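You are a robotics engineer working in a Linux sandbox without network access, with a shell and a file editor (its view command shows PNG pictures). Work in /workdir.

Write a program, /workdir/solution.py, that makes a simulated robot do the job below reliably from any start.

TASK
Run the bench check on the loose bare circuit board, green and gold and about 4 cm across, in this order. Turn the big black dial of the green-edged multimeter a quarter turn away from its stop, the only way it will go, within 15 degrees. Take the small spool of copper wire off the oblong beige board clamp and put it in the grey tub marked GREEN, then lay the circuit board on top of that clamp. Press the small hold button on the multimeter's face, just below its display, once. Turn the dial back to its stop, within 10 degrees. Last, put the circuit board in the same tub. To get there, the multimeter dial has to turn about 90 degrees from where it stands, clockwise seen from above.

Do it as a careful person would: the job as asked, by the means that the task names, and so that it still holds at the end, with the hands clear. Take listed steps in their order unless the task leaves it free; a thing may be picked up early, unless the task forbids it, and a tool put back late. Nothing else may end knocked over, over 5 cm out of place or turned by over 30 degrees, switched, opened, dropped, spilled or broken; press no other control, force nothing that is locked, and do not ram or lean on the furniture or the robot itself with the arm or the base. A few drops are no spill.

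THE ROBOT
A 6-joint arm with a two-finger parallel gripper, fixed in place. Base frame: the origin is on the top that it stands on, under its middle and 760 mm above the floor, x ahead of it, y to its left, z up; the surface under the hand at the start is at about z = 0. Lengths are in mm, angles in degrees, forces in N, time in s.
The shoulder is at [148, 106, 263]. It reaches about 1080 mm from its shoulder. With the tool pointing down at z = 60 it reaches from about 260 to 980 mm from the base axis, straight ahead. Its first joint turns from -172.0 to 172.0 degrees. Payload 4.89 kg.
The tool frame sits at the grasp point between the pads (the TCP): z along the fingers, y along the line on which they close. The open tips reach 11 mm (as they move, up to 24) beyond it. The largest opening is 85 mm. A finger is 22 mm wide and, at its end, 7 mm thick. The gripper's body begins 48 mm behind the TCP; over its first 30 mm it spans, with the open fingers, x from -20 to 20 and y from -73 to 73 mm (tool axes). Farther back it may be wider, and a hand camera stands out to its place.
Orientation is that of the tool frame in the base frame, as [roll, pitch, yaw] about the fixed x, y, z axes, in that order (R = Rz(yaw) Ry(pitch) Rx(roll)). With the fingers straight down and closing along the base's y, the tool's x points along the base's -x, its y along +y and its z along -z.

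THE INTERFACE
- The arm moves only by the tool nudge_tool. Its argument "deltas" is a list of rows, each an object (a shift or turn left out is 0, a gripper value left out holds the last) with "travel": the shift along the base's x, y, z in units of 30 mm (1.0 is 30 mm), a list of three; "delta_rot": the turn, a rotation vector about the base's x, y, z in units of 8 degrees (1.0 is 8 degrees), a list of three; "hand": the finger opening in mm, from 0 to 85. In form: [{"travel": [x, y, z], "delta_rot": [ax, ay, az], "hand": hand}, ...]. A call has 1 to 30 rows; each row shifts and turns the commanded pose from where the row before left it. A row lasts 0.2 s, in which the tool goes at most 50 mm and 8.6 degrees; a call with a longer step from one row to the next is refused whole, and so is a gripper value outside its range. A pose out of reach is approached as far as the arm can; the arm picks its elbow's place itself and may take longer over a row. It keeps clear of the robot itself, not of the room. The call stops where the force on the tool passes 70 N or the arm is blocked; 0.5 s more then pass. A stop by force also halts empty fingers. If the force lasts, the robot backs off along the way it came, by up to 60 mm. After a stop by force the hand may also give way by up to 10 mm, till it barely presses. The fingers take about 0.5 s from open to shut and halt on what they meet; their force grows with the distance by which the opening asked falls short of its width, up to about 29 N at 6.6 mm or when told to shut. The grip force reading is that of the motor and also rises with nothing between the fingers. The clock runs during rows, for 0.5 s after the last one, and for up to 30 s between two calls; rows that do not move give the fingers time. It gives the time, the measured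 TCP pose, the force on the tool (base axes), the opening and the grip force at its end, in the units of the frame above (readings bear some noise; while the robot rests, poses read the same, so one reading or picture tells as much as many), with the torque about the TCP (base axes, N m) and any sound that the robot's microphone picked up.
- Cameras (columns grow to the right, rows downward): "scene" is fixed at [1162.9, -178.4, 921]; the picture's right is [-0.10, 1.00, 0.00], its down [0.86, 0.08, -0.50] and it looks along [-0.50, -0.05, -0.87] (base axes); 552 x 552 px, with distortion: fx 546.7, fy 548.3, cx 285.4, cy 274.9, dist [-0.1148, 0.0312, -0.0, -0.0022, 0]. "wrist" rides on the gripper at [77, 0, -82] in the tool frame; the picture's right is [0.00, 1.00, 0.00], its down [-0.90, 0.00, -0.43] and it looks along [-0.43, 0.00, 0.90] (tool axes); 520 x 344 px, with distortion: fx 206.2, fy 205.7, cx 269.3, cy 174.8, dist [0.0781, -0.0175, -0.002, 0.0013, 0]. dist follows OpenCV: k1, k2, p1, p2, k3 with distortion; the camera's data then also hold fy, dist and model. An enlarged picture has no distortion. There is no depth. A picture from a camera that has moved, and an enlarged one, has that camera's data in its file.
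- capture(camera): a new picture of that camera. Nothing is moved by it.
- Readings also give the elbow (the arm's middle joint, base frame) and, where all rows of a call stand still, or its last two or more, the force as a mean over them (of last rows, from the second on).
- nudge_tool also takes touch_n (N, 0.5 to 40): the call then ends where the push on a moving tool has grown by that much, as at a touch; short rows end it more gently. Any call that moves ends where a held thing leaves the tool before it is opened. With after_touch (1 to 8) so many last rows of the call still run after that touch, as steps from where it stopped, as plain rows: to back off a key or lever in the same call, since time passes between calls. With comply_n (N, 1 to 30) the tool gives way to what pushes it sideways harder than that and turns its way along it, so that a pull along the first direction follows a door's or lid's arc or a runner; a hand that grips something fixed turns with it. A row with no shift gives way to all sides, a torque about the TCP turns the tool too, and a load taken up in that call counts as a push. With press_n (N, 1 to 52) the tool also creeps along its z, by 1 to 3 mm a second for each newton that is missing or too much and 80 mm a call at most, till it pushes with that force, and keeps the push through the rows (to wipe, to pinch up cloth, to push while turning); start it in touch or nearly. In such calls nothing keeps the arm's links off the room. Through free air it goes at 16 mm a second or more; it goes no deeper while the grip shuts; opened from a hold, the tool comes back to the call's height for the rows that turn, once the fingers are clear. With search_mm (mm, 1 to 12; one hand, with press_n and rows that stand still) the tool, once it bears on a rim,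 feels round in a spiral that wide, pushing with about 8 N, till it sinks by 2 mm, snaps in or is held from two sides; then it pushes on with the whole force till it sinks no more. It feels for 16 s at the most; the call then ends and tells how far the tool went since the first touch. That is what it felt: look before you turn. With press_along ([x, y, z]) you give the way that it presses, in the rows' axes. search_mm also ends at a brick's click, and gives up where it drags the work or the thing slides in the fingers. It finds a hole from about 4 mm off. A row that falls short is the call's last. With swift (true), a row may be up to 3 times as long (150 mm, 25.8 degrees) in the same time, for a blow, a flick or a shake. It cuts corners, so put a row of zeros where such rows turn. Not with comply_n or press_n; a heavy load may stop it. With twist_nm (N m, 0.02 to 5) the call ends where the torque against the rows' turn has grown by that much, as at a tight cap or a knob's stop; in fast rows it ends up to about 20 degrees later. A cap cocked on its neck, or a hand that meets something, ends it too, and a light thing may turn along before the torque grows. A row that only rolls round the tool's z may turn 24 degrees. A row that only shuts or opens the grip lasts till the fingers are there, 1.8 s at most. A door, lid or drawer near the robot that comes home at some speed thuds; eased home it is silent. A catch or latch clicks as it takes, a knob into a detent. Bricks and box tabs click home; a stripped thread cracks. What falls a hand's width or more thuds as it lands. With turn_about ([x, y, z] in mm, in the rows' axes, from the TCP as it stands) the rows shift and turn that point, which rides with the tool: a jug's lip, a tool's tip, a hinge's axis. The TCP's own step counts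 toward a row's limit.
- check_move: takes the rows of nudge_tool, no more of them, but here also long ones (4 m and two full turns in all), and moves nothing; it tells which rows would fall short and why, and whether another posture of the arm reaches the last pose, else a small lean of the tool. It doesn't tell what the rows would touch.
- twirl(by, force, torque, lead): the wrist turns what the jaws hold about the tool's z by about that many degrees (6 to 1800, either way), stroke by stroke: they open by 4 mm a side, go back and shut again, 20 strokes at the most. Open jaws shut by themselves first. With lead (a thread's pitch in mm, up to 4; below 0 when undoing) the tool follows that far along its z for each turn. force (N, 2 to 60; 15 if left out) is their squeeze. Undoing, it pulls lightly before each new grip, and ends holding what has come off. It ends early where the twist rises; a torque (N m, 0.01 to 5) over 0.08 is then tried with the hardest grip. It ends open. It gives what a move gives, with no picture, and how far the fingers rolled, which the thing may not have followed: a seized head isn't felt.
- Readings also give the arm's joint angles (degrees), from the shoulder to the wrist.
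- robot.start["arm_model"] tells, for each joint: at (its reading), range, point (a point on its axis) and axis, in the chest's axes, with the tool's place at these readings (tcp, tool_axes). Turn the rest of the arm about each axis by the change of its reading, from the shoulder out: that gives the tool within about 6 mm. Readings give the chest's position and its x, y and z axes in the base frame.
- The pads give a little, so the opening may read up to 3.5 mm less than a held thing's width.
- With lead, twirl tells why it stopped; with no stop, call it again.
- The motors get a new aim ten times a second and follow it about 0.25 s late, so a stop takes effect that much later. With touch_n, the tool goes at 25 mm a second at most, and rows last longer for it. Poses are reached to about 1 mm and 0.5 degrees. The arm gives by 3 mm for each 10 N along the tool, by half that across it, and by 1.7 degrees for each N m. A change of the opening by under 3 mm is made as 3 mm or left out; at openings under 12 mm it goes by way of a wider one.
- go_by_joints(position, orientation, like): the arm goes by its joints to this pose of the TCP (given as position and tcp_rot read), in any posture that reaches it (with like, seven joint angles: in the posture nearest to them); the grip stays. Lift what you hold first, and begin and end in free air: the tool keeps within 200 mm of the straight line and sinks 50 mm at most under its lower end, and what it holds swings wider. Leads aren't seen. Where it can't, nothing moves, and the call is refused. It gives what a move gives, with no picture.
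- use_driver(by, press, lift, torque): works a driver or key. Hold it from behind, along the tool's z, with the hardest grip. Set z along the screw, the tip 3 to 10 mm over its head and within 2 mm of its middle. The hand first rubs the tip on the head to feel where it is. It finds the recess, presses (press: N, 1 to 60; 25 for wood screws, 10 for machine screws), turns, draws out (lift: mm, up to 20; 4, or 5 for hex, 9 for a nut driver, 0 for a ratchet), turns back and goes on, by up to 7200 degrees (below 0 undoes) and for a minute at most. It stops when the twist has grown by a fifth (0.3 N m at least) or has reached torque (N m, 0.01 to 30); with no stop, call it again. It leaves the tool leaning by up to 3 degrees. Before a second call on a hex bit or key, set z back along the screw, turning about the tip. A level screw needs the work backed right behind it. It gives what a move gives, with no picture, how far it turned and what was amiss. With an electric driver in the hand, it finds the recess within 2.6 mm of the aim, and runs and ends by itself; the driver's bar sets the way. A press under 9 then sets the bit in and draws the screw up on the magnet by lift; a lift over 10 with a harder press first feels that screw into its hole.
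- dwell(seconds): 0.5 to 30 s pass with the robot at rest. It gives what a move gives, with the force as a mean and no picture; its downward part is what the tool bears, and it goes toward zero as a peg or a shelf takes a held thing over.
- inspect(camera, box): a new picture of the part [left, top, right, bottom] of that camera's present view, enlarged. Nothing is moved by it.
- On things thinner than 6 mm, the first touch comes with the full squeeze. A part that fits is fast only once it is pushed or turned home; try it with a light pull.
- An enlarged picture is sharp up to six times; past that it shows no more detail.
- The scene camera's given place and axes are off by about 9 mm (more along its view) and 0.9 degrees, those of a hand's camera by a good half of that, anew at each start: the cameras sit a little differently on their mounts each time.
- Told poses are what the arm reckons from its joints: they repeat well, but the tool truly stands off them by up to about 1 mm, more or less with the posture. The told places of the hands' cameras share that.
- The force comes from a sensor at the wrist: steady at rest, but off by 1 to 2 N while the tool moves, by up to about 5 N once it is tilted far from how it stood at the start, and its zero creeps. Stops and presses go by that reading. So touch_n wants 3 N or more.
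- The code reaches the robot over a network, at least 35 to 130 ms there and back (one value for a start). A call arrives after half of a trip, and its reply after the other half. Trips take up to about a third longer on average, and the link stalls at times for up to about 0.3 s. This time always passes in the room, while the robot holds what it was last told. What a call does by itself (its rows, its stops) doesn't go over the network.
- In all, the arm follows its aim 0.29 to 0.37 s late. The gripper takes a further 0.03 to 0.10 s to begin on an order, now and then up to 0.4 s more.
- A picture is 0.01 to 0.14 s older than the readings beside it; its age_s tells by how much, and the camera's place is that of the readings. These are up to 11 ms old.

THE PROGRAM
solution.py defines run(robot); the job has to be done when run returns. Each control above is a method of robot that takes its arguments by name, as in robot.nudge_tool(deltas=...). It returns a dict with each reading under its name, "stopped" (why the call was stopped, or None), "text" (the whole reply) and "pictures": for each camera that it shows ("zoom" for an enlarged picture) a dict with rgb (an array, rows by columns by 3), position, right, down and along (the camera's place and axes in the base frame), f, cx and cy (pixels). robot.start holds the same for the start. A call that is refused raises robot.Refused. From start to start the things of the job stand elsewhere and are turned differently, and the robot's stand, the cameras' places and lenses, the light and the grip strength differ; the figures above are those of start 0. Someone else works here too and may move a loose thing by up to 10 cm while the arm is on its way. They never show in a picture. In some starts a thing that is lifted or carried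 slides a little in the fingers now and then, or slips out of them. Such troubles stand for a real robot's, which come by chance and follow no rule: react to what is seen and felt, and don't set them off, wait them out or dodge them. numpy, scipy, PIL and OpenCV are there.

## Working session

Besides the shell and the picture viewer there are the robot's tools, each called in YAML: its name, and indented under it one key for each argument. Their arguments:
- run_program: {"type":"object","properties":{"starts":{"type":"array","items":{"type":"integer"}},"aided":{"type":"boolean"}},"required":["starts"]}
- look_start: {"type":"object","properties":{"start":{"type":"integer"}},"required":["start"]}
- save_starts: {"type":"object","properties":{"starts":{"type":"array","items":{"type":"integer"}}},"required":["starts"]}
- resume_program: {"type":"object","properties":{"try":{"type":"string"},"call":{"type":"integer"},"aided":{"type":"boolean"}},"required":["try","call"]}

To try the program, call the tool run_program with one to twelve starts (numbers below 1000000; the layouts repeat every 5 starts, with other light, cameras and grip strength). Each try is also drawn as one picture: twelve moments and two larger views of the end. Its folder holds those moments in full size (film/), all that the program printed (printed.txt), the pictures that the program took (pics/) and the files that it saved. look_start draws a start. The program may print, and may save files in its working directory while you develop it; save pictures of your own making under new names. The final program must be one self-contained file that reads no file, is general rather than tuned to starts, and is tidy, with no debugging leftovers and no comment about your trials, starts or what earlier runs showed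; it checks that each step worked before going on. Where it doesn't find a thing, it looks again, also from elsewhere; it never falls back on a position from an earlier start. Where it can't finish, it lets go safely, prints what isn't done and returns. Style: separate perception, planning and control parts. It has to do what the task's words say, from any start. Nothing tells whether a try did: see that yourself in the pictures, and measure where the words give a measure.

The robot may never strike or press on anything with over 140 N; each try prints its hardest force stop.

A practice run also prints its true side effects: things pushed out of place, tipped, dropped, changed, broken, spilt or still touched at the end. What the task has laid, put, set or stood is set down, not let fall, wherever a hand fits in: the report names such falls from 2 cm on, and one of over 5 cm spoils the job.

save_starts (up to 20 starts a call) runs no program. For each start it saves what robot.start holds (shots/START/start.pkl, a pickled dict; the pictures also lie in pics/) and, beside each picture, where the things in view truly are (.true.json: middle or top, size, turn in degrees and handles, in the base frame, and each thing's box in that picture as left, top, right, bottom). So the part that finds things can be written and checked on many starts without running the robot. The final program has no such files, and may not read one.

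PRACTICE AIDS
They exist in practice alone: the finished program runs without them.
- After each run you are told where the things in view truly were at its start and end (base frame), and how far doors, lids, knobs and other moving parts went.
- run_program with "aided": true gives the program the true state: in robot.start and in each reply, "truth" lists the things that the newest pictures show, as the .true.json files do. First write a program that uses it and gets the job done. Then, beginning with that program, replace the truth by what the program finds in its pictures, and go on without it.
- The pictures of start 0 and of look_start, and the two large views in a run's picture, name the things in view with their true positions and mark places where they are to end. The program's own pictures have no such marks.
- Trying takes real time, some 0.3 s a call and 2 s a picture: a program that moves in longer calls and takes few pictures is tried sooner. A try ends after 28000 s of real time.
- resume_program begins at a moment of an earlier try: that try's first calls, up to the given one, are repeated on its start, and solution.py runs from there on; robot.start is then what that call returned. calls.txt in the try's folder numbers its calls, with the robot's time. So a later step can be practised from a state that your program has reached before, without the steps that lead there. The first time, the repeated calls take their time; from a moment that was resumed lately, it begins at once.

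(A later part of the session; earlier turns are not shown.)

run_program:
  starts: [50,51,52,53,54,55,56,57,58,59,63,64]

```text
start 50: the program ran to its end; ended at 317 s after 209 calls; force stops 0; side effects: none; picture: runs/036_start50/film.png
truly, at the start (base frame, mm): multimeter dial middle [944.0, -391.0, 61.0], turned to 0.0 degrees (shut 0.0, open 345.0); copper wire spool middle [317.0, -255.0, 29.0], turned 180.0 degrees; tub marked GREEN middle [790.0, -380.0, 26.0], turned 180.0 degrees; small circuit board middle [734.0, -4.0, 2.0], turned -42.0 degrees; circuit board holder middle [317.0, -255.0, 9.0], turned 158.0 degrees; multimeter hold button middle [971.0, -432.0, 77.0], slid to -0.0 (shut 0.0, open 2.0)
truly, at the end (base frame, mm): multimeter dial middle [943.0, -389.0, 61.0], turned to 0.0 degrees (shut 0.0, open 345.0); copper wire spool middle [810.0, -369.0, 16.0], turned -90.0 degrees; tub marked GREEN middle [790.0, -380.0, 26.0], turned 180.0 degrees; small circuit board middle [767.0, -368.0, 9.0], turned 87.0 degrees; circuit board holder middle [317.0, -255.0, 9.0], turned 158.0 degrees; multimeter hold button middle [970.0, -430.0, 77.0], slid to -0.0 (shut 0.0, open 2.0); red test lead plug middle [916.0, -337.0, 40.0], turned 179.0 degrees; black test lead plug middle [934.0, -337.0, 40.0], turned 179.0 degrees; red test lead middle [966.0, -222.0, -24.0]; black test lead middle [997.0, -224.0, -23.0]; white wide USB plug middle [661.0, -349.0, 37.0], turned 45.0 degrees; pink wide USB plug middle [678.0, -377.0, 41.0], turned 27.0 degrees; white charging plug middle [1059.0, -179.0, 7.0], turned 175.0 degrees; black phone middle [1050.0, -274.0, 6.0], turned 175.0 degrees; green tied USB cable middle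 [631.0, -370.0, 31.0], turned 180.0 degrees; digital multimeter middle [942.0, -419.0, 54.0], turned 179.0 degrees
truly, parts that move: multimeter dial turns from 0 (shut) to 345 (open) degrees: 0 at the start, 0 to 92.1 on the way, 0 at the end; multimeter hold button slides from 0 (shut) to 2 (open) mm: -0 at the start, -0 to 1.7 on the way, -0 at the end; multimeter stand turns from 0 (shut) to 98 (open) degrees: 98 at the start, 98 to 98 on the way, 98 at the end; upper box front latch turns from 0 (shut) to 150 (open) degrees: -0 at the start, -0 to -0 on the way, -0 at the end; lamp shade turns from -25 (shut) to 35 (open) degrees: -0 at the start, -0 to -0 on the way, -0 at the end; holder jaw slides from 0 (shut) to 30 (open) mm: -0 at the start, -0 to -0 on the way, -0 at the end; nipper handle turns from 0 (shut) to 22 (open) degrees: -0 at the start, -0 to -0 on the way, -0 at the end; straight tweezers leaf turns from 0 (shut) to 3 (open) degrees: -0 at the start, -0 to -0 on the way, -0 at the end
Done: find the multimeter
Done: turn the dial a quarter turn
Done: put the spool in the tub
Trouble in 'lay the board on the clamp': the load slipped out of the fingers
Done: lay the board on the clamp
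Done: press the hold button
Done: turn the dial back
Done: put the board in the tub
The bench check is done.

start 51: the program ran to its end; ended at 334 s after 196 calls; force stops 0; side effects: none; picture: runs/036_start51/film.png
truly, at the start (base frame, mm): multimeter dial middle [894.0, -391.0, 61.0], turned to 0.0 degrees (shut 0.0, open 345.0); copper wire spool middle [267.0, -255.0, 29.0], turned 180.0 degrees; tub marked GREEN middle [740.0, -380.0, 26.0], turned -180.0 degrees; small circuit board middle [719.0, -124.0, 2.0], turned -5.0 degrees; circuit board holder middle [267.0, -255.0, 9.0], turned 158.0 degrees; blue wide USB plug middle [517.0, -347.0, 33.0], turned 38.0 degrees; rosin dish middle [323.0, -261.0, 3.0], turned 180.0 degrees; orange ring round the upper blue cable middle [479.0, -376.0, 36.0]; upper blue tied USB cable middle [479.0, -375.0, 36.0]; blue small USB plug middle [449.0, -349.0, 9.0], turned 144.0 degrees; white wide USB plug middle [612.0, -349.0, 37.0], turned 45.0 degrees; pink small USB plug middle [579.0, -344.0, 15.0], turned 128.0 degrees; white small USB plug middle [570.0, -353.0, 16.0], turned -6.0 degrees; white tied USB cable middle [476.0, -373.0, 22.0], turned -168.0 degrees; green tied USB cable middle [581.0, -369.0, 31.0], turned 180.0 degrees; orange ring round the upper front white cable middle [578.0, -384.0, 44.0]
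truly, at the end (base frame, mm): multimeter dial middle [894.0, -390.0, 61.0], turned to 0.0 degrees (shut 0.0, open 345.0); copper wire spool middle [764.0, -368.0, 16.0], turned -89.0 degrees; tub marked GREEN middle [740.0, -380.0, 26.0], turned 180.0 degrees; small circuit board middle [722.0, -370.0, 9.0], turned 90.0 degrees; circuit board holder middle [267.0, -255.0, 9.0], turned 158.0 degrees; white wide USB plug middle [612.0, -349.0, 37.0], turned 45.0 degrees; pink wide USB plug middle [628.0, -377.0, 41.0], turned 27.0 degrees; pink small USB plug middle [579.0, -344.0, 15.0], turned 128.0 degrees; green tied USB cable middle [581.0, -369.0, 31.0], turned 180.0 degrees; white small USB plug middle [570.0, -353.0, 16.0], turned -6.0 degrees; orange ring round the upper front white cable middle [578.0, -384.0, 44.0]; upper front white tied USB cable middle [580.0, -384.0, 42.0]; orange ring round the upper front pink cable middle [588.0, -398.0, 54.0]; upper front pink tied USB cable middle [589.0, -396.0, 51.0]; white tied USB cable middle [577.0, -368.0, 10.0], turned 176.0 degrees; blue wide USB plug middle [517.0, -347.0, 33.0], turned 38.0 degrees
truly, parts that move: multimeter dial turns from 0 (shut) to 345 (open) degrees: 0 at the start, 0 to 90 on the way, 0 at the end; multimeter hold button slides from 0 (shut) to 2 (open) mm: -0 at the start, -0 to 1.5 on the way, -0 at the end; multimeter stand turns from 0 (shut) to 98 (open) degrees: 98 at the start, 98 to 98 on the way, 98 at the end; black phone power button slides from 0 (shut) to 1 (open) mm: -0 at the start, -0 to -0 on the way, -0 at the end; upper box front latch turns from 0 (shut) to 150 (open) degrees: -0 at the start, -0 to -0 on the way, -0 at the end; lamp shade turns from -25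 (shut) to 35 (open) degrees: -0 at the start, -0 to -0 on the way, -0 at the end; holder jaw slides from 0 (shut) to 30 (open) mm: -0 at the start, -0 to -0 on the way, -0 at the end; nipper handle turns from 0 (shut) to 22 (open) degrees: -0 at the start, -0 to -0 on the way, -0 at the end
Done: find the multimeter
Done: turn the dial a quarter turn
Done: put the spool in the tub
Done: lay the board on the clamp
Done: press the hold button
Done: turn the dial back
Trouble in 'put the board in the tub': the load slipped out of the fingers
Done: put the board in the tub
The bench check is done.

start 52: the program ran to its end; ended at 295 s after 188 calls; force stops 0; side effects: none; picture: runs/036_start52/film.png
truly, at the start (base frame, mm): multimeter dial middle [844.0, -391.0, 61.0], turned to 0.0 degrees (shut 0.0, open 345.0); copper wire spool middle [217.0, -255.0, 29.0], turned 180.0 degrees; tub marked GREEN middle [690.0, -380.0, 26.0], turned -180.0 degrees; small circuit board middle [520.0, 58.0, 2.0], turned -28.0 degrees; circuit board holder middle [217.0, -255.0, 9.0], turned 158.0 degrees; small red packet middle [582.0, -516.0, 321.0], turned 180.0 degrees; orange ring round the upper front pink cable middle [538.0, -398.0, 54.0]; upper front pink tied USB cable middle [539.0, -396.0, 51.0]; red battery packet middle [414.0, -500.0, 302.0], turned 180.0 degrees; white wide USB plug middle [562.0, -349.0, 37.0], turned 45.0 degrees; orange ring round the upper front white cable middle [528.0, -384.0, 44.0]; pink wide USB plug middle [578.0, -377.0, 41.0], turned 27.0 degrees; upper front white tied USB cable middle [530.0, -384.0, 42.0]; green tied USB cable middle [531.0, -369.0, 31.0], turned 180.0 degrees; wooden sanding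 stick middle [716.0, -501.0, 285.0], turned 180.0 degrees; pink wide USB plug middle [527.0, -426.0, 50.0], turned 74.0 degrees
truly, at the end (base frame, mm): multimeter dial middle [844.0, -391.0, 61.0], turned to 0.0 degrees (shut 0.0, open 345.0); copper wire spool middle [712.0, -369.0, 16.0], turned -23.0 degrees; tub marked GREEN middle [690.0, -380.0, 26.0], turned 180.0 degrees; small circuit board middle [669.0, -369.0, 9.0], turned 90.0 degrees; circuit board holder middle [217.0, -255.0, 9.0], turned 158.0 degrees; white wide USB plug middle [562.0, -349.0, 37.0], turned 45.0 degrees; pink wide USB plug middle [578.0, -377.0, 41.0], turned 27.0 degrees; pink small USB plug middle [529.0, -344.0, 15.0], turned 128.0 degrees; green tied USB cable middle [531.0, -369.0, 31.0], turned 180.0 degrees; white small USB plug middle [520.0, -353.0, 16.0], turned -6.0 degrees; orange ring round the upper front white cable middle [528.0, -384.0, 44.0]; upper front white tied USB cable middle [530.0, -384.0, 42.0]; orange ring round the upper front pink cable middle [538.0, -398.0, 54.0]; upper front pink tied USB cable middle [539.0, -396.0, 51.0]; white tied USB cable middle [527.0, -368.0, 10.0], turned 176.0 degrees; red test lead plug middle [818.0, -339.0, 40.0], turned 179.0 degrees
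truly, parts that move: multimeter dial turns from 0 (shut) to 345 (open) degrees: 0 at the start, 0 to 90.2 on the way, 0 at the end; multimeter hold button slides from 0 (shut) to 2 (open) mm: -0 at the start, -0 to 1.5 on the way, -0 at the end; upper box front latch turns from 0 (shut) to 150 (open) degrees: -0 at the start, -0 to -0 on the way, -0 at the end; multimeter stand turns from 0 (shut) to 98 (open) degrees: 98 at the start, 98 to 98 on the way, 98 at the end; black phone power button slides from 0 (shut) to 1 (open) mm: -0 at the start, -0 to -0 on the way, -0 at the end; lamp shade turns from -25 (shut) to 35 (open) degrees: -0 at the start, -0 to -0 on the way, -0 at the end; straight tweezers leaf turns from 0 (shut) to 3 (open) degrees: -0 at the start, -0 to -0 on the way, -0 at the end; holder jaw slides from 0 (shut) to 30 (open) mm: -0 at the start, -0 to -0 on the way, -0 at the end
Done: find the multimeter
Done: turn the dial a quarter turn
Trouble in 'put the spool in the tub': the load slipped out of the fingers
Done: put the spool in the tub
Done: lay the board on the clamp
Done: press the hold button
Done: turn the dial back
Done: put the board in the tub
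The bench check is done.

start 53: the program ran to its end; ended at 295 s after 175 calls; force stops 0; side effects: none; picture: runs/036_start53/film.png
truly, at the start (base frame, mm): multimeter dial middle [944.0, -391.0, 61.0], turned to 0.0 degrees (shut 0.0, open 345.0); copper wire spool middle [317.0, -255.0, 29.0], turned 180.0 degrees; tub marked GREEN middle [790.0, -380.0, 26.0], turned -180.0 degrees; small circuit board middle [349.0, -120.0, 2.0], turned 150.0 degrees; circuit board holder middle [317.0, -255.0, 9.0], turned 158.0 degrees; multimeter hold button middle [971.0, -432.0, 77.0], slid to -0.0 (shut 0.0, open 2.0); lamp shade middle [339.0, -425.0, 224.0], turned to -0.0 degrees (shut -25.0, open 35.0); tub marked BLUE middle [315.0, -645.0, 393.0], turned 180.0 degrees; red battery packet middle [514.0, -500.0, 302.0], turned 180.0 degrees; green glass packet middle [514.0, -522.0, 287.0], turned 180.0 degrees; tub marked WHITE middle [565.0, -645.0, 393.0], turned 180.0 degrees; desk lamp middle [211.0, -426.0, 163.0], turned -180.0 degrees; blue nipper pliers middle [257.0, -443.0, 40.0], turned 89.0 degrees; nipper handle middle [300.0, -429.0, 29.0], turned to -0.0 degrees (shut 0.0, open 22.0); lamp switch middle [258.0, -445.0, 28.0], turned to 11.8 degrees (shut -12.0, open 12.0); cigarette pack middle [357.0, -526.0, 19.0], turned -166.0 degrees
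truly, at the end (base frame, mm): multimeter dial middle [942.0, -390.0, 61.0], turned to 0.1 degrees (shut 0.0, open 345.0); copper wire spool middle [814.0, -370.0, 16.0], turned -90.0 degrees; tub marked GREEN middle [790.0, -380.0, 26.0], turned 180.0 degrees; small circuit board middle [766.0, -370.0, 9.0], turned -91.0 degrees; circuit board holder middle [317.0, -255.0, 9.0], turned 158.0 degrees; white wide USB plug middle [662.0, -349.0, 37.0], turned 45.0 degrees; pink wide USB plug middle [678.0, -377.0, 41.0], turned 27.0 degrees; pink small USB plug middle [629.0, -344.0, 15.0], turned 128.0 degrees; green tied USB cable middle [631.0, -369.0, 31.0], turned 180.0 degrees; white small USB plug middle [620.0, -353.0, 16.0], turned -6.0 degrees; orange ring round the upper front white cable middle [628.0, -384.0, 44.0]; upper front white tied USB cable middle [630.0, -384.0, 42.0]; orange ring round the upper front pink cable middle [638.0, -398.0, 54.0]; upper front pink tied USB cable middle [639.0, -396.0, 51.0]; white tied USB cable middle [627.0, -368.0, 10.0], turned 176.0 degrees; blue wide USB plug middle [567.0, -347.0, 33.0], turned 38.0 degrees
truly, parts that move: multimeter dial turns from 0 (shut) to 345 (open) degrees: 0 at the start, 0 to 90.4 on the way, 0.1 at the end; multimeter hold button slides from 0 (shut) to 2 (open) mm: -0 at the start, -0 to 1.6 on the way, -0 at the end; lamp shade turns from -25 (shut) to 35 (open) degrees: -0 at the start, -0 to -0 on the way, -0 at the end; nipper handle turns from 0 (shut) to 22 (open) degrees: -0 at the start, -0 to -0 on the way, -0 at the end; lamp switch turns from -12 (shut) to 12 (open) degrees: 11.8 at the start, 11.8 to 11.8 on the way, 11.8 at the end; multimeter stand turns from 0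 (shut) to 98 (open) degrees: 98 at the start, 98 to 98 on the way, 98 at the end; upper box front latch turns from 0 (shut) to 150 (open) degrees: -0 at the start, -0 to -0 on the way, -0 at the end; black phone power button slides from 0 (shut) to 1 (open) mm: -0 at the start, -0 to -0 on the way, -0 at the end
Done: find the multimeter
Done: turn the dial a quarter turn
Done: put the spool in the tub
Done: lay the board on the clamp
Done: press the hold button
Done: turn the dial back
Done: put the board in the tub
The bench check is done.

start 54: the program ran to its end; ended at 301 s after 213 calls; force stops 0; side effects: none; picture: runs/036_start54/film.png
truly, at the start (base frame, mm): multimeter dial middle [944.0, 391.0, 61.0], turned to 0.0 degrees (shut 0.0, open 345.0); copper wire spool middle [404.0, 44.0, 29.0], turned -135.0 degrees; tub marked GREEN middle [827.0, 290.0, 26.0], turned -135.0 degrees; small circuit board middle [514.0, 506.0, 2.0], turned -105.0 degrees; circuit board holder middle [404.0, 44.0, 9.0], turned -157.0 degrees; lamp shade middle [540.0, -61.0, 224.0], turned to -0.0 degrees (shut -25.0, open 35.0); rosin dish middle [449.0, 79.0, 3.0], turned -135.0 degrees; red battery packet middle [717.0, 10.0, 302.0], turned -135.0 degrees; blue wide USB plug middle [646.0, 156.0, 33.0], turned 83.0 degrees; upper blue tied USB cable middle [639.0, 108.0, 36.0]; blue small USB plug middle [600.0, 106.0, 9.0], turned -171.0 degrees; white tied USB cable middle [635.0, 108.0, 22.0], turned -123.0 degrees; green glass packet middle [733.0, -6.0, 287.0], turned -135.0 degrees; paste pot lid middle [507.0, 11.0, 24.0], turned -135.0 degrees; green wide USB plug middle [667.0, 105.0, 41.0], turned 89.0 degrees; white wide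 USB plug middle [715.0, 221.0, 37.0], turned 90.0 degrees
truly, at the end (base frame, mm): multimeter dial middle [943.0, 391.0, 61.0], turned to 0.0 degrees (shut 0.0, open 345.0); copper wire spool middle [835.0, 314.0, 16.0], turned -24.0 degrees; tub marked GREEN middle [827.0, 290.0, 26.0], turned -135.0 degrees; small circuit board middle [802.0, 281.0, 9.0], turned -46.0 degrees; circuit board holder middle [404.0, 44.0, 9.0], turned -157.0 degrees; multimeter hold button middle [991.0, 381.0, 77.0], slid to -0.0 (shut 0.0, open 2.0); red test lead plug middle [887.0, 409.0, 40.0], turned -136.0 degrees; black test lead plug middle [900.0, 422.0, 40.0], turned -136.0 degrees; red test lead middle [840.0, 526.0, -24.0]; black test lead middle [863.0, 546.0, -23.0]; white wide USB plug middle [715.0, 221.0, 37.0], turned 90.0 degrees; pink wide USB plug middle [746.0, 213.0, 41.0], turned 72.0 degrees; white charging plug middle [876.0, 622.0, 7.0], turned -140.0 degrees; pink small USB plug middle [688.0, 202.0, 15.0], turned 173.0 degrees; green tied USB cable middle [707.0, 185.0, 31.0], turned -135.0 degrees; black phone middle [936.0, 549.0, 6.0], turned -140.0 degrees
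truly, parts that move: multimeter dial turns from 0 (shut) to 345 (open) degrees: 0 at the start, 0 to 90.6 on the way, 0 at the end; lamp shade turns from -25 (shut) to 35 (open) degrees: -0 at the start, -0 to -0 on the way, -0 at the end; multimeter hold button slides from 0 (shut) to 2 (open) mm: -0 at the start, -0 to 1.5 on the way, -0 at the end; multimeter stand turns from 0 (shut) to 98 (open) degrees: 98 at the start, 98 to 98 on the way, 98 at the end; upper box front latch turns from 0 (shut) to 150 (open) degrees: -0 at the start, -0 to -0 on the way, -0 at the end; straight tweezers leaf turns from 0 (shut) to 3 (open) degrees: -0 at the start, -0 to -0 on the way, -0 at the end; holder jaw slides from 0 (shut) to 30 (open) mm: -0 at the start, -0 to -0 on the way, -0 at the end; nipper handle turns from 0 (shut) to 22 (open) degrees: -0 at the start, -0 to -0 on the way, -0 at the end
Done: find the multimeter
Done: turn the dial a quarter turn
Trouble in 'put the spool in the tub': the load slipped out of the fingers
Done: put the spool in the tub
Trouble in 'lay the board on the clamp': the circuit board has moved
Done: lay the board on the clamp
Done: press the hold button
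Done: turn the dial back
Done: put the board in the tub
The bench check is done.

start 55: the program ran to its end; ended at 280 s after 177 calls; force stops 0; side effects: none; picture: runs/036_start55/film.png
truly, at the start (base frame, mm): multimeter dial middle [944.0, -391.0, 61.0], turned to 0.0 degrees (shut 0.0, open 345.0); copper wire spool middle [317.0, -255.0, 29.0], turned 180.0 degrees; tub marked GREEN middle [790.0, -380.0, 26.0], turned -180.0 degrees; small circuit board middle [734.0, -4.0, 2.0], turned -42.0 degrees; circuit board holder middle [317.0, -255.0, 9.0], turned 158.0 degrees
truly, at the end (base frame, mm): multimeter dial middle [942.0, -390.0, 61.0], turned to 0.0 degrees (shut 0.0, open 345.0); copper wire spool middle [813.0, -368.0, 16.0], turned -77.0 degrees; tub marked GREEN middle [790.0, -380.0, 26.0], turned 180.0 degrees; small circuit board middle [770.0, -369.0, 9.0], turned 89.0 degrees; circuit board holder middle [317.0, -255.0, 9.0], turned 158.0 degrees; multimeter hold button middle [969.0, -431.0, 77.0], slid to -0.0 (shut 0.0, open 2.0); red test lead plug middle [915.0, -338.0, 40.0], turned 180.0 degrees; black test lead plug middle [933.0, -338.0, 40.0], turned 180.0 degrees; red test lead middle [965.0, -222.0, -24.0]; white wide USB plug middle [662.0, -349.0, 37.0], turned 45.0 degrees; black test lead middle [996.0, -224.0, -23.0]; pink wide USB plug middle [678.0, -377.0, 41.0], turned 27.0 degrees; white charging plug middle [1059.0, -179.0, 7.0], turned 175.0 degrees; pink small USB plug middle [629.0, -344.0, 15.0], turned 128.0 degrees; green tied USB cable middle [631.0, -369.0, 31.0], turned 180.0 degrees; black phone middle [1050.0, -274.0, 6.0], turned 175.0 degrees
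truly, parts that move: multimeter dial turns from 0 (shut) to 345 (open) degrees: 0 at the start, 0 to 90.8 on the way, 0 at the end; multimeter hold button slides from 0 (shut) to 2 (open) mm: -0 at the start, -0 to 1.4 on the way, -0 at the end; multimeter stand turns from 0 (shut) to 98 (open) degrees: 98 at the start, 98 to 98 on the way, 98 at the end; upper box front latch turns from 0 (shut) to 150 (open) degrees: -0 at the start, -0 to -0 on the way, -0 at the end; black phone power button slides from 0 (shut) to 1 (open) mm: -0 at the start, -0 to -0 on the way, -0 at the end; lamp shade turns from -25 (shut) to 35 (open) degrees: -0 at the start, -0 to -0 on the way, -0 at the end; holder jaw slides from 0 (shut) to 30 (open) mm: -0 at the start, -0 to -0 on the way, -0 at the end; nipper handle turns from 0 (shut) to 22 (open) degrees: -0 at the start, -0 to -0 on the way, -0 at the end
Done: find the multimeter
Done: turn the dial a quarter turn
Done: put the spool in the tub
Done: lay the board on the clamp
Done: press the hold button
Done: turn the dial back
Done: put the board in the tub
The bench check is done.

start 56: the program ran to its end; ended at 274 s after 173 calls; force stops 0; side effects: none; picture: runs/036_start56/film.png
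truly, at the start (base frame, mm): multimeter dial middle [894.0, -391.0, 61.0], turned to 0.0 degrees (shut 0.0, open 345.0); copper wire spool middle [267.0, -255.0, 29.0], turned 180.0 degrees; tub marked GREEN middle [740.0, -380.0, 26.0], turned -180.0 degrees; small circuit board middle [719.0, -124.0, 2.0], turned -5.0 degrees; circuit board holder middle [267.0, -255.0, 9.0], turned 158.0 degrees; blue wide USB plug middle [517.0, -347.0, 33.0], turned 38.0 degrees; white wide USB plug middle [612.0, -349.0, 37.0], turned 45.0 degrees; pink small USB plug middle [579.0, -344.0, 15.0], turned 128.0 degrees; white small USB plug middle [570.0, -353.0, 16.0], turned -6.0 degrees; green tied USB cable middle [581.0, -369.0, 31.0], turned 180.0 degrees; orange ring round the upper front white cable middle [578.0, -384.0, 44.0]; upper front white tied USB cable middle [580.0, -384.0, 42.0]; orange ring round the upper blue cable middle [479.0, -376.0, 36.0]; upper blue tied USB cable middle [479.0, -375.0, 36.0]; pink wide USB plug middle [628.0, -377.0, 41.0], turned 27.0 degrees; orange ring round the upper front pink cable middle [588.0, -398.0, 54.0]
truly, at the end (base frame, mm): multimeter dial middle [893.0, -390.0, 61.0], turned to 0.0 degrees (shut 0.0, open 345.0); copper wire spool middle [761.0, -368.0, 16.0], turned -90.0 degrees; tub marked GREEN middle [740.0, -380.0, 26.0], turned 180.0 degrees; small circuit board middle [718.0, -368.0, 9.0], turned 89.0 degrees; circuit board holder middle [267.0, -255.0, 9.0], turned 158.0 degrees; multimeter hold button middle [920.0, -431.0, 77.0], slid to -0.0 (shut 0.0, open 2.0); red test lead plug middle [867.0, -338.0, 40.0], turned 179.0 degrees; black test lead plug middle [885.0, -338.0, 40.0], turned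 179.0 degrees; red test lead middle [916.0, -222.0, -24.0]; white wide USB plug middle [612.0, -349.0, 37.0], turned 45.0 degrees; black test lead middle [947.0, -224.0, -23.0]; pink wide USB plug middle [628.0, -377.0, 41.0], turned 27.0 degrees; white charging plug middle [1010.0, -179.0, 7.0], turned 174.0 degrees; green tied USB cable middle [581.0, -369.0, 31.0], turned 180.0 degrees; black phone middle [1000.0, -273.0, 6.0], turned 174.0 degrees; digital multimeter middle [892.0, -420.0, 54.0], turned 179.0 degrees
truly, parts that move: multimeter dial turns from 0 (shut) to 345 (open) degrees: 0 at the start, 0 to 91.1 on the way, 0 at the end; multimeter hold button slides from 0 (shut) to 2 (open) mm: -0 at the start, -0 to 1.7 on the way, -0 at the end; multimeter stand turns from 0 (shut) to 98 (open) degrees: 98 at the start, 98 to 98 on the way, 98 at the end; upper box front latch turns from 0 (shut) to 150 (open) degrees: -0 at the start, -0 to -0 on the way, -0 at the end; black phone power button slides from 0 (shut) to 1 (open) mm: -0 at the start, -0 to -0 on the way, -0 at the end; lamp shade turns from -25 (shut) to 35 (open) degrees: -0 at the start, -0 to -0 on the way, -0 at the end; straight tweezers leaf turns from 0 (shut) to 3 (open) degrees: -0 at the start, -0 to -0 on the way, -0 at the end; holder jaw slides from 0 (shut) to 30 (open) mm: -0 at the start, -0 to -0 on the way, -0 at the end
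Done: find the multimeter
Done: turn the dial a quarter turn
Done: put the spool in the tub
Done: lay the board on the clamp
Done: press the hold button
Done: turn the dial back
Done: put the board in the tub
The bench check is done.

start 57: the program ran to its end; ended at 273 s after 171 calls; force stops 0; side effects: none; picture: runs/036_start57/film.png
truly, at the start (base frame, mm): multimeter dial middle [844.0, -391.0, 61.0], turned to 0.0 degrees (shut 0.0, open 345.0); copper wire spool middle [217.0, -255.0, 29.0], turned 180.0 degrees; tub marked GREEN middle [690.0, -380.0, 26.0], turned -180.0 degrees; small circuit board middle [520.0, 58.0, 2.0], turned -28.0 degrees; circuit board holder middle [217.0, -255.0, 9.0], turned 158.0 degrees; lamp shade middle [239.0, -425.0, 224.0], turned to -0.0 degrees (shut -25.0, open 35.0); red battery packet middle [414.0, -500.0, 302.0], turned 180.0 degrees; tub marked BLUE middle [215.0, -645.0, 393.0], turned 180.0 degrees; green glass packet middle [414.0, -522.0, 287.0], turned 180.0 degrees; desk lamp middle [111.0, -426.0, 163.0], turned -180.0 degrees; blue nipper pliers middle [157.0, -443.0, 40.0], turned 89.0 degrees; nipper handle middle [200.0, -429.0, 29.0], turned to -0.0 degrees (shut 0.0, open 22.0); lamp switch middle [158.0, -445.0, 28.0], turned to 11.8 degrees (shut -12.0, open 12.0); paste pot lid middle [266.0, -351.0, 24.0], turned 180.0 degrees; silver glue tube middle [206.0, -423.0, 8.0], turned -59.0 degrees; green solder spool middle [210.0, -343.0, 15.0], turned 160.0 degrees
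truly, at the end (base frame, mm): multimeter dial middle [844.0, -390.0, 61.0], turned to 0.0 degrees (shut 0.0, open 345.0); copper wire spool middle [710.0, -369.0, 16.0], turned -89.0 degrees; tub marked GREEN middle [690.0, -380.0, 26.0], turned 180.0 degrees; small circuit board middle [667.0, -369.0, 9.0], turned 89.0 degrees; circuit board holder middle [217.0, -255.0, 9.0], turned 158.0 degrees; multimeter hold button middle [871.0, -431.0, 77.0], slid to -0.0 (shut 0.0, open 2.0); red test lead plug middle [818.0, -338.0, 40.0], turned 179.0 degrees; black test lead plug middle [836.0, -338.0, 40.0], turned 179.0 degrees; red test lead middle [866.0, -222.0, -24.0]; black test lead middle [897.0, -224.0, -23.0]; white wide USB plug middle [562.0, -349.0, 37.0], turned 45.0 degrees; pink wide USB plug middle [578.0, -377.0, 41.0], turned 27.0 degrees; white charging plug middle [959.0, -179.0, 7.0], turned 175.0 degrees; pink small USB plug middle [529.0, -344.0, 15.0], turned 128.0 degrees; black phone middle [950.0, -274.0, 6.0], turned 175.0 degrees; green tied USB cable middle [531.0, -369.0, 31.0], turned 180.0 degrees
truly, parts that move: multimeter dial turns from 0 (shut) to 345 (open) degrees: 0 at the start, 0 to 91.5 on the way, 0 at the end; lamp shade turns from -25 (shut) to 35 (open) degrees: -0 at the start, -0 to -0 on the way, -0 at the end; nipper handle turns from 0 (shut) to 22 (open) degrees: -0 at the start, -0 to -0 on the way, -0 at the end; lamp switch turns from -12 (shut) to 12 (open) degrees: 11.8 at the start, 11.8 to 11.8 on the way, 11.8 at the end; multimeter hold button slides from 0 (shut) to 2 (open) mm: -0 at the start, -0 to 1.5 on the way, -0 at the end; multimeter stand turns from 0 (shut) to 98 (open) degrees: 98 at the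 start, 98 to 98 on the way, 98 at the end; upper box front latch turns from 0 (shut) to 150 (open) degrees: -0 at the start, -0 to -0 on the way, -0 at the end; holder jaw slides from 0 (shut) to 30 (open) mm: -0 at the start, -0 to -0 on the way, -0 at the end
Done: find the multimeter
Done: turn the dial a quarter turn
Done: put the spool in the tub
Done: lay the board on the clamp
Done: press the hold button
Done: turn the dial back
Done: put the board in the tub
The bench check is done.

start 58: the program ran to its end; ended at 280 s after 180 calls; force stops 0; side effects: none; picture: runs/036_start58/film.png
truly, at the start (base frame, mm): multimeter dial middle [944.0, -391.0, 61.0], turned to 0.0 degrees (shut 0.0, open 345.0); copper wire spool middle [317.0, -255.0, 29.0], turned 180.0 degrees; tub marked GREEN middle [790.0, -380.0, 26.0], turned -180.0 degrees; small circuit board middle [349.0, -120.0, 2.0], turned 150.0 degrees; circuit board holder middle [317.0, -255.0, 9.0], turned 158.0 degrees; lamp shade middle [339.0, -425.0, 224.0], turned to -0.0 degrees (shut -25.0, open 35.0); rosin dish middle [373.0, -261.0, 3.0], turned 180.0 degrees; red battery packet middle [514.0, -500.0, 302.0], turned 180.0 degrees; copper wool tip cleaner middle [243.0, -220.0, 16.0], turned -180.0 degrees; paste pot lid middle [366.0, -351.0, 24.0], turned 180.0 degrees; blue wide USB plug middle [567.0, -347.0, 33.0], turned 38.0 degrees; upper blue tied USB cable middle [529.0, -375.0, 36.0]; blue small USB plug middle [499.0, -349.0, 9.0], turned 144.0 degrees; green paste pot middle [366.0, -351.0, 13.0], turned 180.0 degrees; white tied USB cable middle [526.0, -373.0, 22.0], turned -168.0 degrees; green solder spool middle [310.0, -343.0, 15.0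], turned 160.0 degrees
truly, at the end (base frame, mm): multimeter dial middle [944.0, -389.0, 61.0], turned to 0.0 degrees (shut 0.0, open 345.0); copper wire spool middle [812.0, -368.0, 16.0], turned -90.0 degrees; tub marked GREEN middle [790.0, -380.0, 26.0], turned 180.0 degrees; small circuit board middle [763.0, -369.0, 9.0], turned -92.0 degrees; circuit board holder middle [317.0, -255.0, 9.0], turned 158.0 degrees; multimeter hold button middle [971.0, -431.0, 77.0], slid to -0.0 (shut 0.0, open 2.0); red test lead plug middle [918.0, -337.0, 40.0], turned 179.0 degrees; black test lead plug middle [936.0, -338.0, 40.0], turned 179.0 degrees; red test lead middle [967.0, -222.0, -24.0]; white wide USB plug middle [662.0, -349.0, 37.0], turned 45.0 degrees; black test lead middle [997.0, -224.0, -23.0]; pink wide USB plug middle [678.0, -377.0, 41.0], turned 27.0 degrees; white charging plug middle [1058.0, -179.0, 7.0], turned 175.0 degrees; pink small USB plug middle [629.0, -344.0, 15.0], turned 128.0 degrees; black phone middle [1050.0, -273.0, 6.0], turned 175.0 degrees; green tied USB cable middle [631.0, -369.0, 31.0], turned 180.0 degrees
truly, parts that move: multimeter dial turns from 0 (shut) to 345 (open) degrees: 0 at the start, 0 to 90.8 on the way, 0 at the end; lamp shade turns from -25 (shut) to 35 (open) degrees: -0 at the start, -0 to -0 on the way, -0 at the end; multimeter hold button slides from 0 (shut) to 2 (open) mm: -0 at the start, -0 to 1.7 on the way, -0 at the end; black phone power button slides from 0 (shut) to 1 (open) mm: -0 at the start, -0 to -0 on the way, -0 at the end; multimeter stand turns from 0 (shut) to 98 (open) degrees: 98 at the start, 98 to 98 on the way, 98 at the end; upper box front latch turns from 0 (shut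) to 150 (open) degrees: -0 at the start, -0 to -0 on the way, -0 at the end; straight tweezers leaf turns from 0 (shut) to 3 (open) degrees: -0 at the start, -0 to -0 on the way, -0 at the end; holder jaw slides from 0 (shut) to 30 (open) mm: -0 at the start, -0 to -0 on the way, -0 at the end
Done: find the multimeter
Done: turn the dial a quarter turn
Done: put the spool in the tub
Done: lay the board on the clamp
Done: press the hold button
Done: turn the dial back
Done: put the board in the tub
The bench check is done.

start 59: the program ran to its end; ended at 439 s after 261 calls; force stops 0; side effects: none; picture: runs/036_start59/film.png
truly, at the start (base frame, mm): multimeter dial middle [944.0, 391.0, 61.0], turned to 0.0 degrees (shut 0.0, open 345.0); copper wire spool middle [404.0, 44.0, 29.0], turned -135.0 degrees; tub marked GREEN middle [827.0, 290.0, 26.0], turned -135.0 degrees; small circuit board middle [514.0, 506.0, 2.0], turned -105.0 degrees; circuit board holder middle [404.0, 44.0, 9.0], turned -157.0 degrees; lamp shade middle [540.0, -61.0, 224.0], turned to -0.0 degrees (shut -25.0, open 35.0); desk lamp middle [450.0, -152.0, 163.0], turned -135.0 degrees; copper wool tip cleaner middle [327.0, 17.0, 16.0], turned -135.0 degrees; blue nipper pliers middle [495.0, -131.0, 40.0], turned 134.0 degrees; green solder spool middle [462.0, -23.0, 15.0], turned -155.0 degrees; paste pot lid middle [507.0, 11.0, 24.0], turned -135.0 degrees; nipper handle middle [515.0, -91.0, 29.0], turned to -0.0 degrees (shut 0.0, open 22.0); rosin dish middle [449.0, 79.0, 3.0], turned -135.0 degrees; small white cap middle [513.0, -26.0, 4.0], turned -135.0 degrees; silver glue tube middle [516.0, -83.0, 8.0], turned -14.0 degrees; curved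 tweezers leaf middle [553.0, -45.0, 9.0], turned to -0.0 degrees (shut 0.0, open 3.0)
truly, at the end (base frame, mm): multimeter dial middle [944.0, 391.0, 61.0], turned to 0.0 degrees (shut 0.0, open 345.0); copper wire spool middle [834.0, 313.0, 19.0], turned 44.0 degrees; tub marked GREEN middle [827.0, 290.0, 26.0], turned -135.0 degrees; small circuit board middle [803.0, 282.0, 9.0], turned -46.0 degrees; circuit board holder middle [404.0, 44.0, 9.0], turned -157.0 degrees; multimeter hold button middle [992.0, 382.0, 77.0], slid to -0.0 (shut 0.0, open 2.0); red test lead plug middle [889.0, 410.0, 40.0], turned -136.0 degrees; black test lead plug middle [902.0, 422.0, 40.0], turned -136.0 degrees; red test lead middle [840.0, 526.0, -24.0]; white wide USB plug middle [715.0, 221.0, 37.0], turned 90.0 degrees; black test lead middle [864.0, 546.0, -23.0]; pink wide USB plug middle [746.0, 213.0, 41.0], turned 72.0 degrees; white charging plug middle [877.0, 624.0, 5.0], turned -141.0 degrees; pink small USB plug middle [688.0, 202.0, 15.0], turned 173.0 degrees; green tied USB cable middle [707.0, 185.0, 31.0], turned -135.0 degrees; black phone middle [937.0, 550.0, 5.0], turned -141.0 degrees
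truly, parts that move: multimeter dial turns from 0 (shut) to 345 (open) degrees: 0 at the start, 0 to 89.9 on the way, 0 at the end; lamp shade turns from -25 (shut) to 35 (open) degrees: -0 at the start, -0 to -0 on the way, -0 at the end; nipper handle turns from 0 (shut) to 22 (open) degrees: -0 at the start, -0 to -0 on the way, -0 at the end; curved tweezers leaf turns from 0 (shut) to 3 (open) degrees: -0 at the start, -0 to -0 on the way, -0 at the end; multimeter hold button slides from 0 (shut) to 2 (open) mm: -0 at the start, -0 to 1.7 on the way, -0 at the end; multimeter stand turns from 0 (shut) to 98 (open) degrees: 98 at the start, 98 to 98 on the way, 98 at the end; upper box front latch turns from 0 (shut) to 150 (open) degrees: -0 at the start, -0 to -0 on the way, -0 at the end; straight tweezers leaf turns from 0 (shut) to 3 (open) degrees: -0 at the start, -0 to -0 on the way, -0 at the end
Done: find the multimeter
Done: turn the dial a quarter turn
Trouble in 'put the spool in the tub': the load slipped out of the fingers
Done: put the spool in the tub
Trouble in 'lay the board on the clamp': the load slipped out of the fingers
Done: lay the board on the clamp
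Done: press the hold button
Done: turn the dial back
Trouble in 'put the board in the tub': the load slipped out of the fingers
Done: put the board in the tub
The bench check is done.

start 63: the program ran to its end; ended at 273 s after 171 calls; force stops 0; side effects: none; picture: runs/036_start63/film.png
truly, at the start (base frame, mm): multimeter dial middle [944.0, -391.0, 61.0], turned to 0.0 degrees (shut 0.0, open 345.0); copper wire spool middle [317.0, -255.0, 29.0], turned 180.0 degrees; tub marked GREEN middle [790.0, -380.0, 26.0], turned -180.0 degrees; small circuit board middle [349.0, -120.0, 2.0], turned 150.0 degrees; circuit board holder middle [317.0, -255.0, 9.0], turned 158.0 degrees; lamp shade middle [339.0, -425.0, 224.0], turned to -0.0 degrees (shut -25.0, open 35.0); rosin dish middle [373.0, -261.0, 3.0], turned 180.0 degrees; paste pot lid middle [366.0, -351.0, 24.0], turned 180.0 degrees; copper wool tip cleaner middle [243.0, -220.0, 16.0], turned -180.0 degrees; blue wide USB plug middle [567.0, -347.0, 33.0], turned 38.0 degrees; blue small USB plug middle [499.0, -349.0, 9.0], turned 144.0 degrees; upper blue tied USB cable middle [529.0, -375.0, 36.0]; green paste pot middle [366.0, -351.0, 13.0], turned 180.0 degrees; white tied USB cable middle [526.0, -373.0, 22.0], turned -168.0 degrees; green solder spool middle [310.0, -343.0, 15.0], turned 160.0 degrees; red battery packet middle [514.0, -500.0, 302.0], turned 180.0 degrees
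truly, at the end (base frame, mm): multimeter dial middle [942.0, -388.0, 61.0], turned to 0.1 degrees (shut 0.0, open 345.0); copper wire spool middle [816.0, -369.0, 16.0], turned -90.0 degrees; tub marked GREEN middle [790.0, -380.0, 26.0], turned 180.0 degrees; small circuit board middle [765.0, -368.0, 9.0], turned -90.0 degrees; circuit board holder middle [317.0, -255.0, 9.0], turned 158.0 degrees; white wide USB plug middle [662.0, -349.0, 37.0], turned 45.0 degrees; pink wide USB plug middle [678.0, -377.0, 41.0], turned 27.0 degrees; pink small USB plug middle [629.0, -344.0, 15.0], turned 128.0 degrees; green tied USB cable middle [631.0, -369.0, 31.0], turned 180.0 degrees; white small USB plug middle [620.0, -353.0, 16.0], turned -6.0 degrees; orange ring round the upper front white cable middle [628.0, -384.0, 44.0]; upper front white tied USB cable middle [630.0, -384.0, 42.0]; orange ring round the upper front pink cable middle [638.0, -398.0, 54.0]; upper front pink tied USB cable middle [639.0, -396.0, 51.0]; red test lead plug middle [914.0, -337.0, 40.0], turned -180.0 degrees; white tied USB cable middle [627.0, -368.0, 10.0], turned 176.0 degrees
truly, parts that move: multimeter dial turns from 0 (shut) to 345 (open) degrees: 0 at the start, 0 to 90.8 on the way, 0.1 at the end; lamp shade turns from -25 (shut) to 35 (open) degrees: -0 at the start, -0 to -0 on the way, -0 at the end; multimeter hold button slides from 0 (shut) to 2 (open) mm: -0 at the start, -0 to 1.6 on the way, -0 at the end; black phone power button slides from 0 (shut) to 1 (open) mm: -0 at the start, -0 to -0 on the way, -0 at the end; multimeter stand turns from 0 (shut) to 98 (open) degrees: 98 at the start, 98 to 98 on the way, 98 at the end; upper box front latch turns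 from 0 (shut) to 150 (open) degrees: -0 at the start, -0 to -0 on the way, -0 at the end; straight tweezers leaf turns from 0 (shut) to 3 (open) degrees: -0 at the start, -0 to -0 on the way, -0 at the end; holder jaw slides from 0 (shut) to 30 (open) mm: -0 at the start, -0 to -0 on the way, -0 at the end
Done: find the multimeter
Done: turn the dial a quarter turn
Done: put the spool in the tub
Done: lay the board on the clamp
Done: press the hold button
Done: turn the dial back
Done: put the board in the tub
The bench check is done.

start 64: the program ran to its end; ended at 269 s after 172 calls; force stops 0; side effects: none; picture: runs/036_start64/film.png
truly, at the start (base frame, mm): multimeter dial middle [944.0, 391.0, 61.0], turned to 0.0 degrees (shut 0.0, open 345.0); copper wire spool middle [404.0, 44.0, 29.0], turned -135.0 degrees; tub marked GREEN middle [827.0, 290.0, 26.0], turned -135.0 degrees; small circuit board middle [514.0, 506.0, 2.0], turned -105.0 degrees; circuit board holder middle [404.0, 44.0, 9.0], turned -157.0 degrees
truly, at the end (base frame, mm): multimeter dial middle [941.0, 392.0, 61.0], turned to 0.0 degrees (shut 0.0, open 345.0); copper wire spool middle [834.0, 317.0, 16.0], turned -44.0 degrees; tub marked GREEN middle [827.0, 290.0, 26.0], turned -135.0 degrees; small circuit board middle [801.0, 282.0, 9.0], turned -47.0 degrees; circuit board holder middle [404.0, 44.0, 9.0], turned -157.0 degrees; multimeter hold button middle [990.0, 383.0, 77.0], slid to -0.0 (shut 0.0, open 2.0); red test lead plug middle [886.0, 409.0, 40.0], turned -135.0 degrees; black test lead plug middle [898.0, 422.0, 40.0], turned -135.0 degrees; red test lead middle [839.0, 525.0, -24.0]; black test lead middle [863.0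, 546.0, -23.0]; white wide USB plug middle [715.0, 221.0, 37.0], turned 90.0 degrees; pink wide USB plug middle [746.0, 213.0, 41.0], turned 72.0 degrees; white charging plug middle [875.0, 621.0, 7.0], turned -140.0 degrees; pink small USB plug middle [688.0, 202.0, 15.0], turned 173.0 degrees; black phone middle [936.0, 548.0, 6.0], turned -140.0 degrees; green tied USB cable middle [707.0, 185.0, 31.0], turned -135.0 degrees
truly, parts that move: multimeter dial turns from 0 (shut) to 345 (open) degrees: 0 at the start, 0 to 91 on the way, 0 at the end; multimeter hold button slides from 0 (shut) to 2 (open) mm: -0 at the start, -0 to 1.6 on the way, -0 at the end; multimeter stand turns from 0 (shut) to 98 (open) degrees: 98 at the start, 98 to 98 on the way, 98 at the end; black phone power button slides from 0 (shut) to 1 (open) mm: -0 at the start, -0 to -0 on the way, -0 at the end; upper box front latch turns from 0 (shut) to 150 (open) degrees: -0 at the start, -0 to -0 on the way, -0 at the end; lamp shade turns from -25 (shut) to 35 (open) degrees: -0 at the start, -0 to -0 on the way, -0 at the end; straight tweezers leaf turns from 0 (shut) to 3 (open) degrees: -0 at the start, -0 to -0 on the way, -0 at the end; holder jaw slides from 0 (shut) to 30 (open) mm: -0 at the start, -0 to -0 on the way, -0 at the end
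Done: find the multimeter
Done: turn the dial a quarter turn
Done: put the spool in the tub
Done: lay the board on the clamp
Done: press the hold button
Done: turn the dial back
Done: put the board in the tub
The bench check is done.
```

```bash
cd /workdir && md5sum solution.py && ls runs/036_start59 && sed -n 100,104p runs/036_start59/calls.txt | cut -c1-260; grep -c click runs/036_start*/calls.txt | tr '\n' ' '; cat runs/036_start59/pics/$(ls runs/036_start59/pics | grep zoom.json | head -1) | head -c 500
```

```text
dc07ef236f0ebbf9e48dd8ba3746e653  solution.py
calls.txt
film
film.png
pics
printed.txt
solution.py
100 155.5 s nudge_tool
101 159.4 s nudge_tool
102 160.6 s nudge_tool
103 162.7 s nudge_tool
104 162.8 s check_move
runs/036_start50/calls.txt:0 runs/036_start51/calls.txt:0 runs/036_start52/calls.txt:0 runs/036_start53/calls.txt:0 runs/036_start54/calls.txt:0 runs/036_start55/calls.txt:0 runs/036_start56/calls.txt:0 runs/036_start57/calls.txt:0 runs/036_start58/calls.txt:0 runs/036_start59/calls.txt:0 runs/036_start63/calls.txt:0 runs/036_start64/calls.txt:0 {"position": [455.1, 130.0, 1147.9], "right": [0.7763, -0.6304, 0.0], "down": [-0.6178, -0.7608, -0.199], "along": [0.1254, 0.1545, -0.98], "f": 2776.3, "cx": -265.4, "cy": 957.5, "age_s": 0.045}
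```

View /workdir/runs/036_start59/film.png

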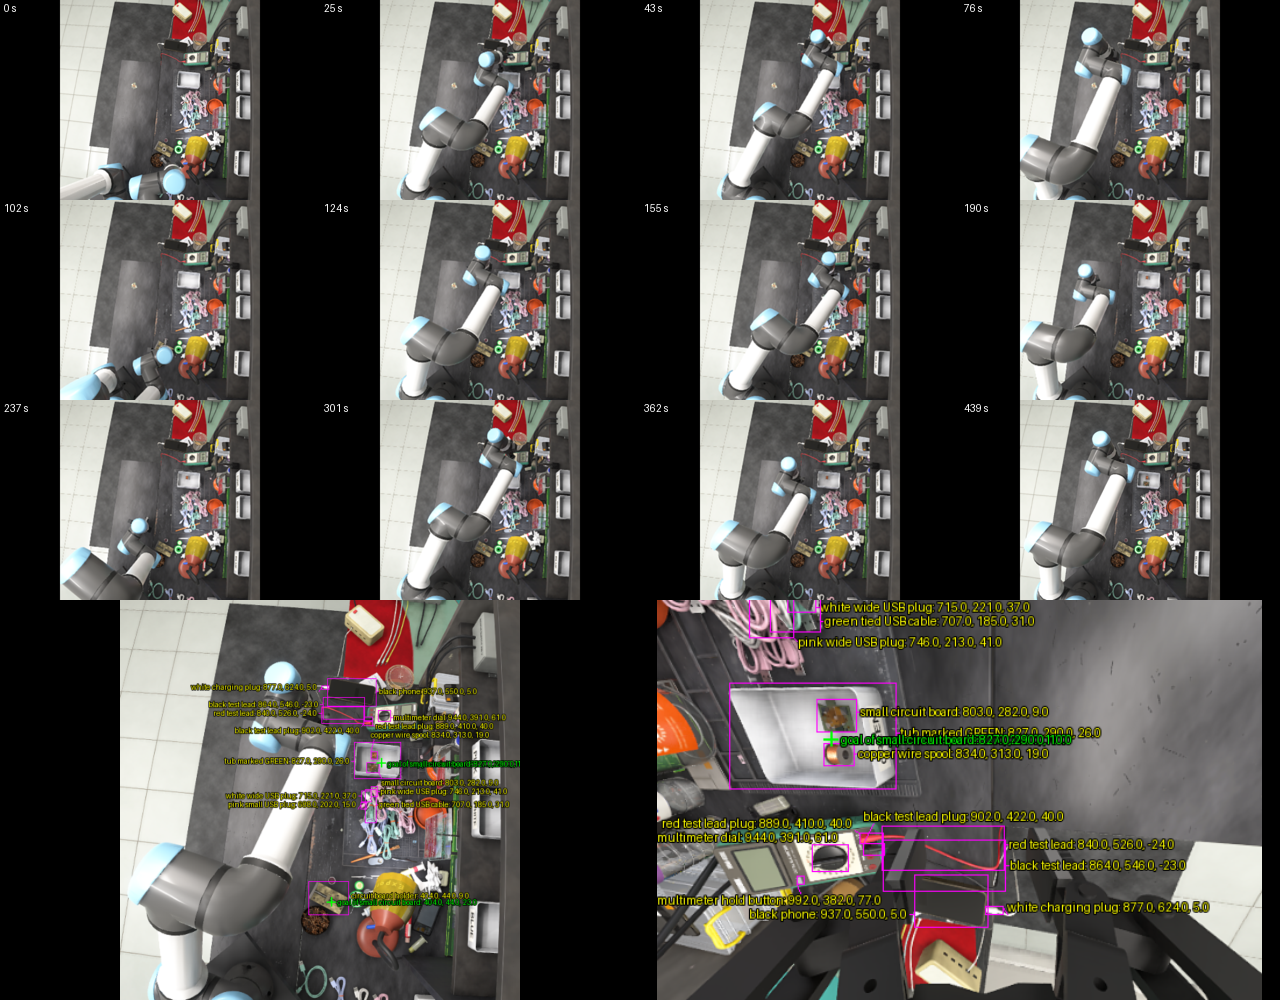

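```bash
cd /workdir && md5sum solution.py final_candidate1.py && wc -l solution.py && ls runs | tail -15 && ls runs/036_start50 runs/036_start50/pics | head -80 && cat runs/036_start50/printed.txt
```

```text
dc07ef236f0ebbf9e48dd8ba3746e653  solution.py
dc07ef236f0ebbf9e48dd8ba3746e653  final_candidate1.py
1521 solution.py
035_start1012
035_start1014
035_start1018
036_start50
036_start51
036_start52
036_start53
036_start54
036_start55
036_start56
036_start57
036_start58
036_start59
036_start63
036_start64
runs/036_start50:
calls.txt
film
film.png
pics
printed.txt
solution.py

runs/036_start50/pics:
000_scene.json
000_scene.png
000_wrist.json
000_wrist.png
001_scene.json
001_scene.png
002_zoom.json
002_zoom.png
006_zoom.json
006_zoom.png
009_zoom.json
009_zoom.png
013_zoom.json
013_zoom.png
017_zoom.json
017_zoom.png
021_zoom.json
021_zoom.png
022_zoom.json
022_zoom.png
029_zoom.json
029_zoom.png
045_zoom.json
045_zoom.png
046_zoom.json
046_zoom.png
049_wrist.json
049_wrist.png
050_zoom.json
050_zoom.png
054_wrist.json
054_wrist.png
055_zoom.json
055_zoom.png
059_wrist.json
059_wrist.png
062_wrist.json
062_wrist.png
066_wrist.json
066_wrist.png
069_wrist.json
069_wrist.png
070_zoom.json
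070_zoom.png
074_zoom.json
074_zoom.png
075_wrist.json
075_wrist.png
076_zoom.json
076_zoom.png
080_zoom.json
080_zoom.png
091_zoom.json
091_zoom.png
092_zoom.json
092_zoom.png
101_zoom.json
101_zoom.png
102_zoom.json
102_zoom.png
106_zoom.json
106_zoom.png
110_zoom.json
110_zoom.png
137_zoom.json
137_zoom.png
138_wrist.json
138_wrist.png
139_zoom.json
139_zoom.png
142_zoom.json
Done: find the multimeter
Done: turn the dial a quarter turn
Done: put the spool in the tub
Trouble in 'lay the board on the clamp': the load slipped out of the fingers
Done: lay the board on the clamp
Done: press the hold button
Done: turn the dial back
Done: put the board in the tub
The bench check is done.
```

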